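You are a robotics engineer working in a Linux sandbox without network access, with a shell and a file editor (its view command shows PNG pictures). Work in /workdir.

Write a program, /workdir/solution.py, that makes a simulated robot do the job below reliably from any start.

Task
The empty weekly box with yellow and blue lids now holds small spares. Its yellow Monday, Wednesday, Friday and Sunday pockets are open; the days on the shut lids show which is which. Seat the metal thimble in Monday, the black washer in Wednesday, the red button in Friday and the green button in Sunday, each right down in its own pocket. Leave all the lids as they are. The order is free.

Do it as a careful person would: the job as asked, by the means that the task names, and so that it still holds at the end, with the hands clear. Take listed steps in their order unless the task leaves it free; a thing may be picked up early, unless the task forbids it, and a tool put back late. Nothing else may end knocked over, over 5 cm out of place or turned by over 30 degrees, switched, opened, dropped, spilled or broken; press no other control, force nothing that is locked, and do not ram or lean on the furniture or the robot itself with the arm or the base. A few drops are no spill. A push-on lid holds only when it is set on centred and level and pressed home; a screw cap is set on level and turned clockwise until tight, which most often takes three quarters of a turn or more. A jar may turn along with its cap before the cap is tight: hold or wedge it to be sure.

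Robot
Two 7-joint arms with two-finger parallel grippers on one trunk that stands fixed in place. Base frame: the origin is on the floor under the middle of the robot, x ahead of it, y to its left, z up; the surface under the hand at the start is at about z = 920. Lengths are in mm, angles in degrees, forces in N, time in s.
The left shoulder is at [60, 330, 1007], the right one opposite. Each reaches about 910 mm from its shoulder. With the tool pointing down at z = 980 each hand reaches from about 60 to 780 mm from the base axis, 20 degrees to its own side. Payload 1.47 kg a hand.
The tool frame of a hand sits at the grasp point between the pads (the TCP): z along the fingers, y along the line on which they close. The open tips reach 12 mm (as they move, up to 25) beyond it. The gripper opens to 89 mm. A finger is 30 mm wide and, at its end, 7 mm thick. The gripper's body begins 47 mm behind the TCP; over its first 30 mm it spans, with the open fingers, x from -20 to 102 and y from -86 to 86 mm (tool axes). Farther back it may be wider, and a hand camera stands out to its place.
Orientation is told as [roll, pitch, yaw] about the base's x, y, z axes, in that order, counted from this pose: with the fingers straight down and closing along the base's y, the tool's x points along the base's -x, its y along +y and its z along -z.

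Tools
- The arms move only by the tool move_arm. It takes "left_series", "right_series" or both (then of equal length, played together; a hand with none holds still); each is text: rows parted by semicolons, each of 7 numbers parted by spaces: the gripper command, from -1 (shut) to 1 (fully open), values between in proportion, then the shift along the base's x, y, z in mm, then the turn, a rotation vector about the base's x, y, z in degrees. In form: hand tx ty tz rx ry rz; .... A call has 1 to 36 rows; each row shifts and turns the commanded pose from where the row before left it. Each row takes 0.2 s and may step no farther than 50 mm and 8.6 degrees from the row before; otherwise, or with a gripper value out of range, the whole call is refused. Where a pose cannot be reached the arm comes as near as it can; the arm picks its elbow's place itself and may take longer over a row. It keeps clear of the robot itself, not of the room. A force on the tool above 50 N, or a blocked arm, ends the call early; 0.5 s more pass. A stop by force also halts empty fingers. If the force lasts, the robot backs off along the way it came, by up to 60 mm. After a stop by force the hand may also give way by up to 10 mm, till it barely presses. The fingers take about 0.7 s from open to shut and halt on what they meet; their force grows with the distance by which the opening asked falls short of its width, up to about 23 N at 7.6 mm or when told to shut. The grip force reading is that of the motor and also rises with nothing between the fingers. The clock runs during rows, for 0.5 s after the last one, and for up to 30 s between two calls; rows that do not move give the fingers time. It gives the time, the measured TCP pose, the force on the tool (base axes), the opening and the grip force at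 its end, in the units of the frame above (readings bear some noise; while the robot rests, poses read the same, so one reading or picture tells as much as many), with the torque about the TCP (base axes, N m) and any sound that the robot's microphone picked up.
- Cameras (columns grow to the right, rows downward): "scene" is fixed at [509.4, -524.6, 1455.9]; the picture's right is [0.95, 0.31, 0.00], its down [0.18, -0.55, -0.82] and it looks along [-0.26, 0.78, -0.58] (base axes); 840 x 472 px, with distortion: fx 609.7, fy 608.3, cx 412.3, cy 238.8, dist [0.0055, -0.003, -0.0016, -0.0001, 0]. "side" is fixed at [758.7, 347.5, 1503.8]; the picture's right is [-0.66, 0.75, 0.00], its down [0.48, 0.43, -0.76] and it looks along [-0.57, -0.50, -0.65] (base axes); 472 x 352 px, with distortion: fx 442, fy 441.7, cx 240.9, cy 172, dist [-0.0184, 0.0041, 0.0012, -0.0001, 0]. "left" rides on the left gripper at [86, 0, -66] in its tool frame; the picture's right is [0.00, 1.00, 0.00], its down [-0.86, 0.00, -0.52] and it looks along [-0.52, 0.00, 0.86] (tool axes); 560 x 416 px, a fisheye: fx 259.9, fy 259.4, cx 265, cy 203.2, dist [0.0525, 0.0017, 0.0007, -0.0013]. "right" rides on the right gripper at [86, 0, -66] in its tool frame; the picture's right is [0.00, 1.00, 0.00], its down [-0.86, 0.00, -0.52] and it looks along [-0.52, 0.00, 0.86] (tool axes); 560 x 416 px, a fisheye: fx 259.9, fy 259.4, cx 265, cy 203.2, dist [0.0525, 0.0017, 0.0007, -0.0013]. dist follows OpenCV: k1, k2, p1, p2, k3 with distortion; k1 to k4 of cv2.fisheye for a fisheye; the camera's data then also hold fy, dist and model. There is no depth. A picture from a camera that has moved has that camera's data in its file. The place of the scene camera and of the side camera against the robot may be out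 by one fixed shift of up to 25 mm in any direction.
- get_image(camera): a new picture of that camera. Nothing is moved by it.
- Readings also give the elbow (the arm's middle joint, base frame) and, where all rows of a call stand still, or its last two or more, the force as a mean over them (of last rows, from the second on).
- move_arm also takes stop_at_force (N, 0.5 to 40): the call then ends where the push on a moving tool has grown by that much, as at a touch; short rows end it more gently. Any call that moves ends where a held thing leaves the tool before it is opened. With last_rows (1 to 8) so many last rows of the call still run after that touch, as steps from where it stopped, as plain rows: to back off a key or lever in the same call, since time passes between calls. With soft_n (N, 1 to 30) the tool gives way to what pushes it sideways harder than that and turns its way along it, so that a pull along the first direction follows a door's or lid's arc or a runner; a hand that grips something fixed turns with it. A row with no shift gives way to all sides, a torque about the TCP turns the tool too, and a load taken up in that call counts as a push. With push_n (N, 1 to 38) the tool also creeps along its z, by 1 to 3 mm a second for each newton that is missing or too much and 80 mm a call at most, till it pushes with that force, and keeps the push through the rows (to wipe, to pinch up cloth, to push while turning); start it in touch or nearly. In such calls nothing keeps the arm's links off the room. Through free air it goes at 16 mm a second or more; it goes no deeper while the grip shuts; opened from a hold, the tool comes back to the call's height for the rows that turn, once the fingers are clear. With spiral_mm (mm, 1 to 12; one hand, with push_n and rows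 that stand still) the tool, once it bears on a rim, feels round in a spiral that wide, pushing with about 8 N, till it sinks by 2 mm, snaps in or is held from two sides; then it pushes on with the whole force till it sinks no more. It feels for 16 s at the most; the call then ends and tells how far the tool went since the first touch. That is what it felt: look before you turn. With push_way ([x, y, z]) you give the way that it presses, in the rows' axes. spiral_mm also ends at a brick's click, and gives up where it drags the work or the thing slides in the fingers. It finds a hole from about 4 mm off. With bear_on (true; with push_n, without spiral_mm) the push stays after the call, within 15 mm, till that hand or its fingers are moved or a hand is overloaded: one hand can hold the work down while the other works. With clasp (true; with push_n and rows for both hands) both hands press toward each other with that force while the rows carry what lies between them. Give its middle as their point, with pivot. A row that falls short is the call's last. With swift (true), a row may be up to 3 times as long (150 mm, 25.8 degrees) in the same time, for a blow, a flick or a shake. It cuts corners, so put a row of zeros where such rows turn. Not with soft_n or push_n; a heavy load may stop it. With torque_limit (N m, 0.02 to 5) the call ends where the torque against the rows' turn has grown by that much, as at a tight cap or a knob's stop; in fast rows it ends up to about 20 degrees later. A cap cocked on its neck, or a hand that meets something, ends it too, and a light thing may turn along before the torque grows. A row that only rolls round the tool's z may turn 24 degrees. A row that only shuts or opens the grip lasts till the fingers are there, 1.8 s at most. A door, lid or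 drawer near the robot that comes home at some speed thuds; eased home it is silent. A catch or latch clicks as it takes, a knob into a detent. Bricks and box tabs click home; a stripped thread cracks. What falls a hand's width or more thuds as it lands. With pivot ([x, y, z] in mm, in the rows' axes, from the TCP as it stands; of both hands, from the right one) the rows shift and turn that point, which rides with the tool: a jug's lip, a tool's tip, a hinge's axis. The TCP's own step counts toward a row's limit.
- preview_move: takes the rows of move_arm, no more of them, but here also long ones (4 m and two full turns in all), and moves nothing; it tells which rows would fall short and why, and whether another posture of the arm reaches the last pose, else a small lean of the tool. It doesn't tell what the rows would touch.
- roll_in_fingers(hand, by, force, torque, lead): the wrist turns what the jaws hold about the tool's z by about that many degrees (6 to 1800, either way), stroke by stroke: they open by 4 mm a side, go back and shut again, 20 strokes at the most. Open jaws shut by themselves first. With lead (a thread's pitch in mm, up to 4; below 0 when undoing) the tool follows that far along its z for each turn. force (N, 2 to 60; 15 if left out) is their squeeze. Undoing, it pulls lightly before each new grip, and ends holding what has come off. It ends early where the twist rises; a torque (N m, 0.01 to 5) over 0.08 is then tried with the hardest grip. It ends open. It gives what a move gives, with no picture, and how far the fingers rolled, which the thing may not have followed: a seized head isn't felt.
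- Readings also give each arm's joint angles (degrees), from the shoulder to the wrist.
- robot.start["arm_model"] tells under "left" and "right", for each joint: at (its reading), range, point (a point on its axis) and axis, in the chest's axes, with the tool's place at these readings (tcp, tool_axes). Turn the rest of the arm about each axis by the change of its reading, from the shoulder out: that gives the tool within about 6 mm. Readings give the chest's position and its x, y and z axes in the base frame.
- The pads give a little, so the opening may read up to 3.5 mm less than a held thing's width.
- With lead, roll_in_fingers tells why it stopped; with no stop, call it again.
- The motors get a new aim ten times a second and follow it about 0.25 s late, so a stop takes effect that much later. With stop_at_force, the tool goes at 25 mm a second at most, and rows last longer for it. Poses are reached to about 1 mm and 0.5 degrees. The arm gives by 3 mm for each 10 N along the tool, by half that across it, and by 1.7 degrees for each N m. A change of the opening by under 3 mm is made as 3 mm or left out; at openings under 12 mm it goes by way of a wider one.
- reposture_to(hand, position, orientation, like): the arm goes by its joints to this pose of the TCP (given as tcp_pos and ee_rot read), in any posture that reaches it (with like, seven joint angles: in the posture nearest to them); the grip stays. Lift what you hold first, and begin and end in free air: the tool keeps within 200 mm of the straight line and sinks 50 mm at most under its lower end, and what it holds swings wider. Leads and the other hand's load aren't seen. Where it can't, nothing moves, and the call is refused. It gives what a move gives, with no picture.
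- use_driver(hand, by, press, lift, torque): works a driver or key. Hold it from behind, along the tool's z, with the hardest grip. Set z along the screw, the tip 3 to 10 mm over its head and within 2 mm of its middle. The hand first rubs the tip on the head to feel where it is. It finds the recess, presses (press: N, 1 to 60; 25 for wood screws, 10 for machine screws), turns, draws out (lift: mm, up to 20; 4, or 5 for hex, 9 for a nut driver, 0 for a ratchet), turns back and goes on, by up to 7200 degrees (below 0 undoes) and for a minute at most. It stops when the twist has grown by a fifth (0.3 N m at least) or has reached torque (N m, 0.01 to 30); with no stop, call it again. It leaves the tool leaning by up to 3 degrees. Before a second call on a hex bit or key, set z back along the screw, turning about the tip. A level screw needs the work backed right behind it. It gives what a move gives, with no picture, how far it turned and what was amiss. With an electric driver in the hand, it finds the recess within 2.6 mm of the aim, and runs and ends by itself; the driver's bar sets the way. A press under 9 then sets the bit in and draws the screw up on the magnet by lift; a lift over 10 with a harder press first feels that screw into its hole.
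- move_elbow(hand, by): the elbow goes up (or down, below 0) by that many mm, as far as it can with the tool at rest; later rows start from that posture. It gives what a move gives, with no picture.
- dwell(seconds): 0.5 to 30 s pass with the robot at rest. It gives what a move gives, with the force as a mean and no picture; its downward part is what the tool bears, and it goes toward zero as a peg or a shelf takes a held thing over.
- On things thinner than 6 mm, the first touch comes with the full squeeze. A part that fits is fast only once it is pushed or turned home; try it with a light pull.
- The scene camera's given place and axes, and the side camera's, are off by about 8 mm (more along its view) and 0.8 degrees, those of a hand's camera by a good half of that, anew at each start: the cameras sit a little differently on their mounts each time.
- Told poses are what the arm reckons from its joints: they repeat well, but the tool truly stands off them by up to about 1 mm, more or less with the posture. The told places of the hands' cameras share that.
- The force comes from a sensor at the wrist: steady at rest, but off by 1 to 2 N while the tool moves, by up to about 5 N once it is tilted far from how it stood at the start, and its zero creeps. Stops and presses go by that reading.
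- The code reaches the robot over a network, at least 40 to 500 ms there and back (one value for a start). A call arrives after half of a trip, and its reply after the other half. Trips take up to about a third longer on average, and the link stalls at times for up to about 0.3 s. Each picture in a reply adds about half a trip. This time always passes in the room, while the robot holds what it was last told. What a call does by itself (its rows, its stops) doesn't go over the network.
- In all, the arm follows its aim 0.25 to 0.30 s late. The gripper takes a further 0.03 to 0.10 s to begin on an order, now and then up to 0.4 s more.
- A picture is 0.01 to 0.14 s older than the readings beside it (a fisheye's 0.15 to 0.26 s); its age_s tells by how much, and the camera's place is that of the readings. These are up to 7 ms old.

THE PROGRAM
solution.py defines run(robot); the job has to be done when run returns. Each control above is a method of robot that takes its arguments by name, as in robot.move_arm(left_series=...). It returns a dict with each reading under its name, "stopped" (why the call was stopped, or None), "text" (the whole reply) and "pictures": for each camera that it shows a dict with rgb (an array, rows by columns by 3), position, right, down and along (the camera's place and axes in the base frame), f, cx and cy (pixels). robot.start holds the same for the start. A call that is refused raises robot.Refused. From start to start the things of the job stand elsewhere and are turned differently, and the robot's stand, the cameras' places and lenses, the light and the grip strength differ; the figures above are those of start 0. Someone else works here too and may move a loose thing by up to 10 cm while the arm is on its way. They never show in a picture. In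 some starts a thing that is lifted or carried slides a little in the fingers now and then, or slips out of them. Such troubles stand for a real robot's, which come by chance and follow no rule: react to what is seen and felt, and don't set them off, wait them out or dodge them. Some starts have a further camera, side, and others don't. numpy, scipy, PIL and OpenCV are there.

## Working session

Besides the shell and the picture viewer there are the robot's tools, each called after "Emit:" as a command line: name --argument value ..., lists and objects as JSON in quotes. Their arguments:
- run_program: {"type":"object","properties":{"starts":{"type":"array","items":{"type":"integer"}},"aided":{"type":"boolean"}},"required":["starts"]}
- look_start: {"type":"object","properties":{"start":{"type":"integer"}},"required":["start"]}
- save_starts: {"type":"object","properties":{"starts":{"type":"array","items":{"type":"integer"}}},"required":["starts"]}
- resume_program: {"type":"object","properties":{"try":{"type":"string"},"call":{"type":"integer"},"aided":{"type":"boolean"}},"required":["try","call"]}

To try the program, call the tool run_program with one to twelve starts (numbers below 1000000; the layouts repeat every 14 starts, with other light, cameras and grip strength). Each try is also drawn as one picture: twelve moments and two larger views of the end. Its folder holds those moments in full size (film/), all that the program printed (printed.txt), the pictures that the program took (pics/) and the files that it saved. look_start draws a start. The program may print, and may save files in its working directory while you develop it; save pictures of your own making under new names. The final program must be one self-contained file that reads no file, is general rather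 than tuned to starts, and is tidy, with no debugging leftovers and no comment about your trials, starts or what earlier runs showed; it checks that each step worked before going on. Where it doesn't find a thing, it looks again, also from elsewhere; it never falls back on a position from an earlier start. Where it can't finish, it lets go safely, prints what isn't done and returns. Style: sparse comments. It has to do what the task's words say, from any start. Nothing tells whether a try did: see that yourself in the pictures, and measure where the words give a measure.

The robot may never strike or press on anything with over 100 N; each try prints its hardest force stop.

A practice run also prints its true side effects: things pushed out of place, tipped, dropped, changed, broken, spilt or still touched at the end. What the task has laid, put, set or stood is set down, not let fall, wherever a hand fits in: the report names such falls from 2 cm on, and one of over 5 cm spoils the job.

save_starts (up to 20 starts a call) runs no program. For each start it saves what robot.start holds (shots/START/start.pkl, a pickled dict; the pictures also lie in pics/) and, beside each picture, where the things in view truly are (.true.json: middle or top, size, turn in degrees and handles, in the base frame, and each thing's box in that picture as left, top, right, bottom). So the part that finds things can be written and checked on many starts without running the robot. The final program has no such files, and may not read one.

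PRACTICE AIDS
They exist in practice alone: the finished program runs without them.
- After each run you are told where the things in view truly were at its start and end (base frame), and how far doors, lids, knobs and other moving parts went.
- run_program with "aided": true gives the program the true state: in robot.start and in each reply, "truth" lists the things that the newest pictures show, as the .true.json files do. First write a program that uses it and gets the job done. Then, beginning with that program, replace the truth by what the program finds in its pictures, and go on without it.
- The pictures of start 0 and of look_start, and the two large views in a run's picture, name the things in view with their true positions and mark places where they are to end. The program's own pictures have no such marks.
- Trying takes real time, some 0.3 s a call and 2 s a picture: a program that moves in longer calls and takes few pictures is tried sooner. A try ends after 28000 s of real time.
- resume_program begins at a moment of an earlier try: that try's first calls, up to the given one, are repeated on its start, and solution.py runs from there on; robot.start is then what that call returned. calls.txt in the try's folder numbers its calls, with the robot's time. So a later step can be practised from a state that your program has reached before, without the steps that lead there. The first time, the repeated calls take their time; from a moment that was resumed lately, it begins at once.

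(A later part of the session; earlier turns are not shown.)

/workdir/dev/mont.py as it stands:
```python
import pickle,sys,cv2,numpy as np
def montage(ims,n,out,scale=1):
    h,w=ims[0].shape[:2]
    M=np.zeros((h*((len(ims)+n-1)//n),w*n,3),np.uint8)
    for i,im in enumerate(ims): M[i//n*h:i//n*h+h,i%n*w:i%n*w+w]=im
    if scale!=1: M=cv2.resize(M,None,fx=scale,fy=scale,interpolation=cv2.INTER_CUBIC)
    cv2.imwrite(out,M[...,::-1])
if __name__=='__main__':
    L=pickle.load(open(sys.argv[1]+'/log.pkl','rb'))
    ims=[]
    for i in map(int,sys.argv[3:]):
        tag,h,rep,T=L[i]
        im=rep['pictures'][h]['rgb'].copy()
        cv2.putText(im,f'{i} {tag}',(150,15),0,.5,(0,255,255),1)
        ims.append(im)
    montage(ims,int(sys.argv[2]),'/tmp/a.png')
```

```bash
cd /workdir; cat > dev/data.py <<'E'
import pickle,glob,json,numpy as np
from scipy.spatial.transform import Rotation as Rot
def runlog(d):
    L=pickle.load(open(d+'/log.pkl','rb'))
    out=[]
    for i,(tag,h,rep,T) in enumerate(L):
        if tag.startswith('pic_'): out.append(dict(i=i,tag=tag[4:],hand=h,rep=rep,pic=rep['pictures'][h],truth=T,run=d))
    return out
def shot(s):
    st=pickle.load(open(f'/workdir/shots/{s}/start.pkl','rb'))
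    T={}
    for f in glob.glob(f'/workdir/shots/{s}/pics/*.true.json'):
        for t in json.load(open(f))['things']: T[t['name']]=t
    return st,T
def proj(p,P):
    A=np.array([p['right'],p['down'],p['along']]); q=(np.array(P,float)-p['position'])@A.T
    r=np.hypot(q[0],q[1]); t=np.arctan2(r,q[2]); k=p['dist']
    d=t*(1+k[0]*t**2+k[1]*t**4+k[2]*t**6+k[3]*t**8)
    return np.array([p['cx']+p['f']*d*q[0]/r,p['cy']+p['fy']*d*q[1]/r])
RUNS=['/workdir/runs/004_start2']+sorted(glob.glob('/workdir/runs/005_start*'))
E
cd dev; python3 - <<'E'
from data import *
from mont import montage
import cv2
ims=[]
def crop(p,P,half):
    u=proj(p,P); im=cv2.getRectSubPix(p['rgb'],(2*half,2*half),tuple(map(float,u)))
    return cv2.resize(im,(150,150),interpolation=cv2.INTER_CUBIC)
for d in RUNS[1:]:
    D=runlog(d)
    ms=[]
    for e in D:
        p=e['pic'];h=e['hand']
        R=Rot.from_euler('xyz',e['rep'][h+'_ee_rot'],degrees=True).as_matrix()@np.diag([-1,1,-1])
        if h=='left': ms.append(R.T@(p['position']-e['rep'][h+'_tcp_pos']))
    print(np.mean(ms,0).round(2),np.std(ms,0).round(2),[round(e['pic']['age_s'],2) for e in D[:6]])
    for e in D[:10]:
        P=np.array(e['truth']['thimble']['centre']); dist=np.linalg.norm(P-e['pic']['position'])
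        ims.append(crop(e['pic'],P,int(28*260/dist)))
for s in range(10):
    st,T=shot(s); P=np.array(T['thimble']['centre']); p=st['pictures']['left']
    ims.append(crop(p,P,int(28*260/np.linalg.norm(P-p['position']))))
montage(ims,10,'/tmp/a.png')
E
```

```text
[ 86.92  -0.61 -66.02] [0.22 0.27 0.13] [0.22, 0.21, 0.21, 0.2, 0.22, 0.22]
[ 86.12  -0.47 -66.06] [0.26 0.18 0.23] [0.23, 0.21, 0.21, 0.23, 0.23, 0.21]
[ 85.83   0.1  -66.19] [0.2  0.17 0.17] [0.18, 0.17, 0.19, 0.18, 0.19, 0.18]
[ 85.83  -0.12 -66.07] [0.22 0.22 0.19] [0.22, 0.22, 0.23, 0.23, 0.21, 0.22]
```

View /tmp/a.png

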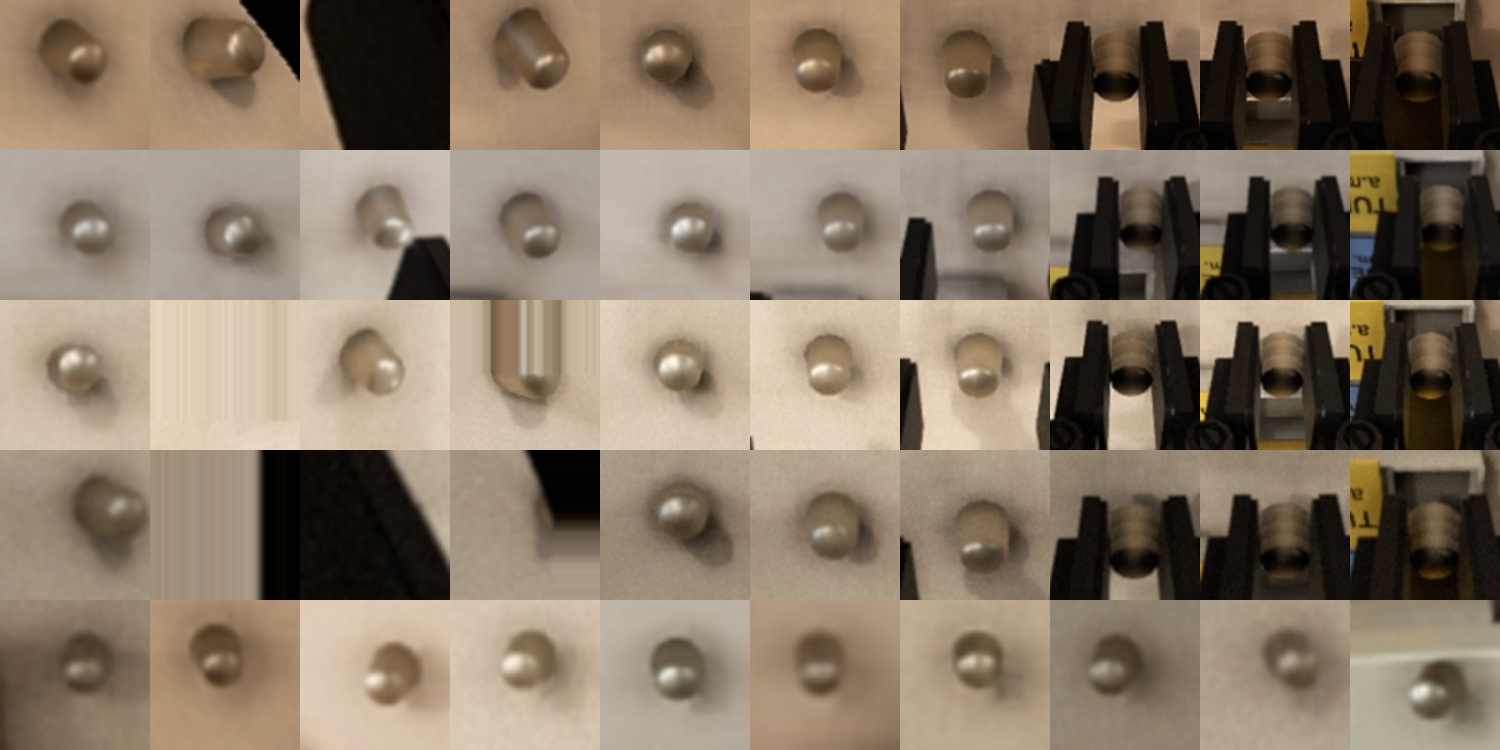

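```bash
cd /workdir/dev; cat > vis.py <<'E'
import math

import cv2
import numpy as np
from scipy.optimize import least_squares
from scipy.spatial.transform import Rotation

COUNTER_Z = 920.0

# The box in its own frame: u from the yellow row to the blue row, v toward Monday, h up from its foot.
BOX_HALF = np.array([44.0, 113.0])
POCKET_U, POCKET_FLOOR, SHUT_TOP, OPEN_TOP = -21.0, 2.0, 20.0, 60.0
OPEN_V, SHUT_V = (96.0, 32.0, -32.0, -96.0), (64.0, 0.0, -64.0)


def turn(yaw):
    c, s = math.cos(math.radians(yaw)), math.sin(math.radians(yaw))
    return np.array([[c, -s, 0.0], [s, c, 0.0], [0.0, 0.0, 1.0]])


def cuboid(xs, ys, zs):
    return np.array([[x, y, z] for x in xs for y in ys for z in zs], float)


GEO = dict(a0=0.0, a1=40.5, hw=15.5, t=1.0, pu=-3.3, ph=19.0, ang=85.0)


def lid(v, angle, g=GEO):
    flat = cuboid((-g['a1'], -g['a0']), (-g['hw'], g['hw']), (-g['t'], g['t']))
    return Rotation.from_euler("y", angle, degrees=True).apply(flat) + [g['pu'], v, g['ph']]


LIDS = [lid(v, 0) for v in SHUT_V] + [lid(v, 85) for v in OPEN_V]


def tip_reach(opening):
    """How far the fingertips stand beyond the TCP; the linkage swings them out as it shuts."""
    return math.sqrt(55.0 ** 2 - (opening / 2 - 8.9) ** 2) - 30.0


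# A finger, as (from, to) above its tip and its thickness there.
FINGER = ((0, 18, 7), (18, 40, 12), (40, 50, 22), (50, 80, 35))


def gripper_parts(opening):
    tip, half = tip_reach(opening), opening / 2
    parts = [cuboid((-15, 15), (s * half, s * (half + thick)), (tip - lo, tip - hi))
             for lo, hi, thick in FINGER for s in (-1, 1)]
    return parts


class View:
    """A picture from a hand camera. mount corrects the camera's told place: shift and turn in its own axes."""

    def __init__(self, picture, mount, tcp, axes, opening):
        self.rgb = picture["rgb"].astype(np.float32)
        self.told_position = np.array(picture["position"], float)
        self.told_axes = np.array([picture["right"], picture["down"], picture["along"]], float)
        self.focal = np.array([picture["f"], picture["fy"]])
        self.centre = np.array([picture["cx"], picture["cy"]])
        self.dist = picture["dist"]
        self.tcp, self.tool_axes, self.opening = tcp, axes, opening
        self.set_mount(mount)
        self.clear = self.unhidden()
        r, g, b = np.moveaxis(cv2.GaussianBlur(self.rgb, (0, 0), 0.7), 2, 0)
        self.yellow = cv2.morphologyEx((np.minimum(r, g) - b) / (g + b + 40), cv2.MORPH_CLOSE, np.ones((5, 5)))

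    def set_mount(self, mount):
        self.position = self.told_position + mount[:3] @ self.told_axes
        self.axes = Rotation.from_rotvec(mount[3:], degrees=True).as_matrix() @ self.told_axes

    def project(self, points):
        q = (points - self.position) @ self.axes.T
        r = np.hypot(q[..., 0], q[..., 1]) + 1e-9
        t = np.minimum(np.arctan2(r, q[..., 2]), 1.5)
        bent = t * np.polyval([*self.dist[::-1], 1.0], t * t)
        return q[..., :2] * (bent / r)[..., None] * self.focal + self.centre

    def unhidden(self):
        """1 where the picture shows the room, 0 on the gripper and outside the lens's circle."""
        rows, cols = self.rgb.shape[:2]
        mask = np.zeros((rows, cols), np.uint8)
        cv2.circle(mask, tuple(int(c) for c in self.centre), int(1.12 * self.focal[0]), 1, -1)
        mask[int(0.86 * rows):] = 0
        for part in gripper_parts(self.opening):
            px = self.project(self.tcp + part @ self.tool_axes.T)
            cv2.fillConvexPoly(mask, cv2.convexHull(px.round().astype(np.int32)), 0)
        return cv2.erode(mask, np.ones((5, 5)), borderValue=0).astype(np.float32)

    def top_down(self, image, centre, half, z, step):
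        """The image as seen from above on the level z; rows run along x, columns along y."""
        xs, ys = (np.arange(-h, h + step / 2, step) + c for c, h in zip(centre, half))
        grid = np.stack(np.meshgrid(xs, ys, [z], indexing="ij"), -1)[:, :, 0]
        return sample(image, self.project(grid)), grid


def sample(image, px):
    px = px.astype(np.float32)
    flat = px.reshape(-1, px.shape[-2], 2) if px.ndim > 2 else px[None]
    out = cv2.remap(image, flat, None, cv2.INTER_LINEAR, borderValue=0)
    return out.reshape(px.shape[:-1] + image.shape[2:])


def unit(v):
    return v / (np.linalg.norm(v, axis=-1, keepdims=True) + 1e-9)


def to_room(box, points):
    """box is its pose: x, y, the z of its foot, yaw."""
    return np.asarray(points, float) @ turn(box[3]).T + box[:3]


def to_box(box, points):
    return (np.asarray(points, float) - box[:3]) @ turn(box[3])


def lid_outlines(view, box):
    """Points on the yellow lids' silhouettes that the view can show: box-frame places, pixel normals, lid numbers."""
    eye = to_box(box, view.position)
    hulls = [cv2.convexHull(view.project(to_room(box, c)).astype(np.float32)) for c in LIDS]
    found = []
    for number, corners in enumerate(LIDS):
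        middle = corners.mean(0)
        faces = {(bit, on): corners[[i for i in range(8) if bool(i & bit) == on]].mean(0)
                 for bit in (1, 2, 4) for on in (False, True)}
        facing = {key: (face - middle) @ (eye - face) > 0 for key, face in faces.items()}
        middle_px = view.project(to_room(box, middle))
        for i, bit in ((i, bit) for i in range(8) for bit in (2, 4) if not i & bit):
            if sum(facing[other, bool(i & other)] for other in (1, 2, 4) if other != bit) != 1:
                continue
            a, b = corners[i], corners[i | bit]
            points = a + np.linspace(0.12, 0.88, 9)[:, None] * (b - a)
            px = view.project(to_room(box, points))
            normals = unit(np.gradient(px, axis=0))[:, ::-1] * [1, -1]
            normals *= np.sign((px[4] - middle_px) @ normals[4])
            for point, p, n in zip(points, px, normals):
                outside = tuple(map(float, p + 2 * n))
                if all(cv2.pointPolygonTest(h, outside, True) < -4 for k, h in enumerate(hulls) if k != number):
                    found.append((*point, *n, number))
    found = np.array(found).reshape(-1, 6)
    return found[:, :3], found[:, 3:5], found[:, 5].astype(int)


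def lid_edges(view, box, reach):
    """Looks across each outline point for the yellow's edge. Gives the matches and, by lid, the points tried and hit."""
    points, normals, numbers = lid_outlines(view, box)
    px = view.project(to_room(box, points))
    offsets = np.arange(-reach - 1.5, reach + 1.6, 0.5)
    line = px[:, None] + offsets[:, None] * normals[:, None]
    shown = sample(view.clear, line).min(1) > 0.5
    profile = sample(view.yellow, line)
    fall = profile[:, :-4] - profile[:, 4:]
    best = fall[:, 1:-1].argmax(1) + 1
    left, peak, right = (fall[np.arange(len(px)), best + k] for k in (-1, 0, 1))
    hit = shown & (peak > 0.07) & (peak >= left) & (peak >= right)
    offset = offsets[best + 2] + 0.25 * (right - left) / (2 * peak - left - right + 1e-6)
    tally = [np.bincount(numbers[m], minlength=len(LIDS)) for m in (shown, hit)]
    return (points[hit], (px + offset[:, None] * normals)[hit], normals[hit]), tally


def edge_misses(view, box, matches):
    points, px, normals = matches
    return ((view.project(to_room(box, points)) - px) * normals).sum(1)
E
cat > t_geo.py <<'E'
from data import *
import vis, cv2, sys
from vis import *
def mkview(e,mount=np.zeros(6)):
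    h=e['hand']; R=Rot.from_euler('xyz',e['rep'][h+'_ee_rot'],degrees=True).as_matrix()@np.diag([-1,1,-1])
    return View(e['pic'],mount,np.array(e['rep'][h+'_tcp_pos']),R,e['rep'][h+'_width'])
def truebox(T):
    c=(np.array(T['monday morning cell']['top'])+T['sunday morning cell']['top'])/2
    return np.array([c[0]+21,c[1],920,0.])
def fit1(v,box,reaches,full):
    m=np.zeros(6)
    for reach in reaches:
        M,t=lid_edges(v,box,reach)
        def f(x):
            v.set_mount(x); return np.r_[edge_misses(v,box,M),x[:3]/10,x[3:]/1]
        m=least_squares(f,m,loss='soft_l1',f_scale=0.5).x; v.set_mount(m)
    return m,M
if __name__=='__main__':
  out={}
  for d in RUNS[1:]:
    D=runlog(d)
    for h in ('left','right'):
        E=[e for e in D if e['hand']==h and e['tag'] in('survey','cal','check')]
        box=truebox(E[0]['truth']); V=[mkview(e) for e in E]
        for v in V: fit1(v,box,(12,8,4,3),1)
        x=np.r_[np.zeros(6),box]
        for it in range(3):
            Ms=[lid_edges(v,box if it==0 else x[6:],3)[0] for v in V]
            def f(x,n=len(V)):
                r=[]
                for v,M in zip(V[:n],Ms): v.set_mount(x[:6]); r.append(edge_misses(v,x[6:],M))
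                return np.concatenate(r)
            x4=least_squares(f,x,loss='soft_l1',f_scale=0.5,args=(4,)).x
            x=least_squares(f,x,loss='soft_l1',f_scale=0.5).x; r=f(x)
        print(d[-7:],h,'mount',x[:6].round(2),'box err',(x[6:]-box).round(2),'4 views',(x4[6:]-box).round(2),'mad',np.median(abs(r)).round(2),len(r))
        out[d,h]=x
  pickle.dump(out,open('cal.pkl','wb'))
E
time python3 t_geo.py
```

```text
_start1 left mount [ 1.69  1.05  8.16  0.33 -0.14 -0.25] box err [-0.14 -0.63 -0.96  0.07] 4 views [-0.31 -0.72 -0.71 -0.17] mad 0.53 1354
_start1 right mount [-1.46 -2.66  3.11  0.54 -0.23  0.19] box err [-0.03 -1.39  0.03 -0.02] 4 views [-0.02 -1.53  0.11 -0.23] mad 0.55 1381
start10 left mount [-5.89  0.46 -3.51 -0.23  0.26 -0.24] box err [ 0.72 -0.55  0.93 -0.07] 4 views [ 0.57 -0.76  1.07 -0.49] mad 0.59 1367
start10 right mount [ 0.18  2.62 -1.58  0.25 -0.08  0.17] box err [ 0.34  0.02 -0.63  0.09] 4 views [ 0.27  0.26 -0.7   0.44] mad 0.48 1387
_start3 left mount [-2.18  1.68  1.38  0.4  -0.32 -0.2 ] box err [ 1.34  0.31  0.33 -0.18] 4 views [1.41 0.43 0.25 0.15] mad 0.51 1362
_start3 right mount [ 3.68 -4.07  2.48  0.92  0.15  0.85] box err [ 0.61  0.42 -1.33  0.1 ] 4 views [ 0.54  0.47 -0.96  0.52] mad 0.56 1386
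_start8 left mount [-2.29 -3.38 17.99  0.42  0.28 -0.02] box err [ 0.73 -0.87 -0.13 -0.02] 4 views [ 0.92 -0.77 -0.45  0.27] mad 0.63 1348
_start8 right mount [ 3.68 -2.92 11.05  0.56 -0.19 -0.04] box err [ 0.92 -0.2  -2.39 -0.24] 4 views [ 0.74  0.26 -2.45  0.33] mad 0.57 1384
real	0m3.858s
user	0m5.604s
sys	0m0.197s
```

```bash
cd /workdir/dev; cat > t_geo2.py <<'E'
from t_geo import *
from mont import montage
cal=pickle.load(open('cal.pkl','rb'))
sets=[]
for d in RUNS[1:]:
    D=runlog(d)
    for h in ('left','right'):
        E=[e for e in D if e['hand']==h and e['tag'] in('survey','cal','check','over')]
        sets.append([E,[mkview(e,cal[d,h][:6]) for e in E],cal[d,h].copy()])
keys=['a0','a1','hw','t','ang','ph']
g=dict(GEO); bias=0
def local(points,numbers,g):
    # express points by lid fractions
    out=[]
    for p,n in zip(points,numbers):
        c=vis.LIDS[n]; A=np.array([c[4]-c[0],c[2]-c[0],c[1]-c[0]]).T
        out.append(np.linalg.solve(A,p-c[0]))
    return np.array(out)
def mk(g): return [lid(v,0,g) for v in SHUT_V]+[lid(v,g['ang'],g) for v in OPEN_V]
def which(points):
    return np.array([int(np.argmin([abs(p[1]-v)+ (0 if True else 0) for v in SHUT_V+OPEN_V])) if False else min(range(7),key=lambda n:np.abs(np.clip(f:=local([p],[n],g)[0],0,1)-f).sum()) for p in points])
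for it in range(3):
    data=[]
    for E,V,x in sets:
        row=[]
        for v in V:
            v.set_mount(x[:6]); M=lid_edges(v,x[6:],3)[0]; n=which(M[0]); row.append((local(M[0],n,g),n,M[1],M[2]))
        data.append(row)
    def f(z):
        gg=dict(g,**dict(zip(keys,z[:6]))); L=np.array(mk(gg)); r=[]
        for k,((E,V,_),row) in enumerate(zip(sets,data)):
            x=z[8+10*k:18+10*k]
            for v,(fr,n,px,nr) in zip(V,row):
                c=L[n]; P=c[:,0]+fr[:,:1]*(c[:,4]-c[:,0])+fr[:,1:2]*(c[:,2]-c[:,0])+fr[:,2:]*(c[:,1]-c[:,0])
                v.set_mount(x[:6]); q=v.project(to_room(x[6:],P)); q=(q-v.centre)*(1+z[7]*0.01)+v.centre
                r.append(((q-px)*nr).sum(1)+z[6])
        return np.concatenate(r+[[(z[5]+z[3]-20)*30,z[7]*30]])
    z=np.r_[[g[k] for k in keys],bias,0,np.concatenate([s[2] for s in sets])]
    z=least_squares(f,z,loss='soft_l1',f_scale=0.4,max_nfev=12).x; r=f(z)
    g.update(zip(keys,z[:6])); bias=z[6]; vis.LIDS[:]=mk(g)
    for k,s in enumerate(sets): s[2]=z[8+10*k:18+10*k]
    print({k:round(float(v),2) for k,v in g.items()},z[6:8].round(2),np.median(abs(r)).round(3))
for E,V,x in sets: print(x[:6].round(2),(x[6:]-truebox(E[0]['truth'])).round(2))
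ims=[]
for k,j in ((0,1),(3,4),(7,6),(4,7)):
    E,V,x=sets[k]; v=V[j]; v.set_mount(x[:6]); v.clear=v.unhidden()
    im=v.rgb*(0.6+0.4*v.clear[...,None])+np.array([0,0,60])*(1-v.clear[...,None]); im=cv2.resize(im.clip(0,255).astype(np.uint8),None,fx=2,fy=2,interpolation=cv2.INTER_CUBIC)
    M=lid_edges(v,x[6:],3)[0]
    for p in v.project(to_room(x[6:],M[0])): cv2.circle(im,tuple((p*2+.5).round().astype(int)),1,(255,0,255),-1)
    ims.append(im[150:800,100:1000])
montage(ims,2,'/tmp/a.png')
E
time python3 t_geo2.py
```

```text
{'a0': -0.36, 'a1': 41.48, 'hw': 15.07, 't': 0.86, 'pu': -3.3, 'ph': 19.19, 'ang': 84.83} [0.07 0.02] 0.427
{'a0': -0.35, 'a1': 41.47, 'hw': 15.05, 't': 0.84, 'pu': -3.3, 'ph': 19.16, 'ang': 84.85} [0.1  0.01] 0.424
{'a0': -0.34, 'a1': 41.47, 'hw': 15.05, 't': 0.84, 'pu': -3.3, 'ph': 19.16, 'ang': 84.85} [0.1  0.02] 0.421
[ 1.66  2.03  6.98  0.2  -0.15 -0.27] [ 0.05 -0.59 -0.38  0.07]
[-1.28 -1.4   1.65  0.39 -0.19  0.21] [ 0.27 -1.22  0.84 -0.01]
[-6.68  1.19 -4.35 -0.32  0.03 -0.3 ] [ 0.91 -0.6   1.39 -0.03]
[ 0.5   3.45 -2.77  0.15  0.01  0.1 ] [ 0.7   0.11 -0.27  0.02]
[-2.45  2.85  0.08  0.24 -0.41 -0.23] [ 1.56  0.35  1.11 -0.18]
[ 3.79 -2.99  1.24  0.75  0.17  0.69] [ 0.95  0.53 -0.8  -0.09]
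[-2.56 -2.4  16.53  0.32  0.22 -0.04] [ 0.96 -0.92  0.72  0.01]
[ 3.87 -1.64  9.46  0.42 -0.12 -0.08] [ 1.25 -0.16 -1.44 -0.29]
real	0m18.052s
user	0m21.881s
sys	0m0.591s
```

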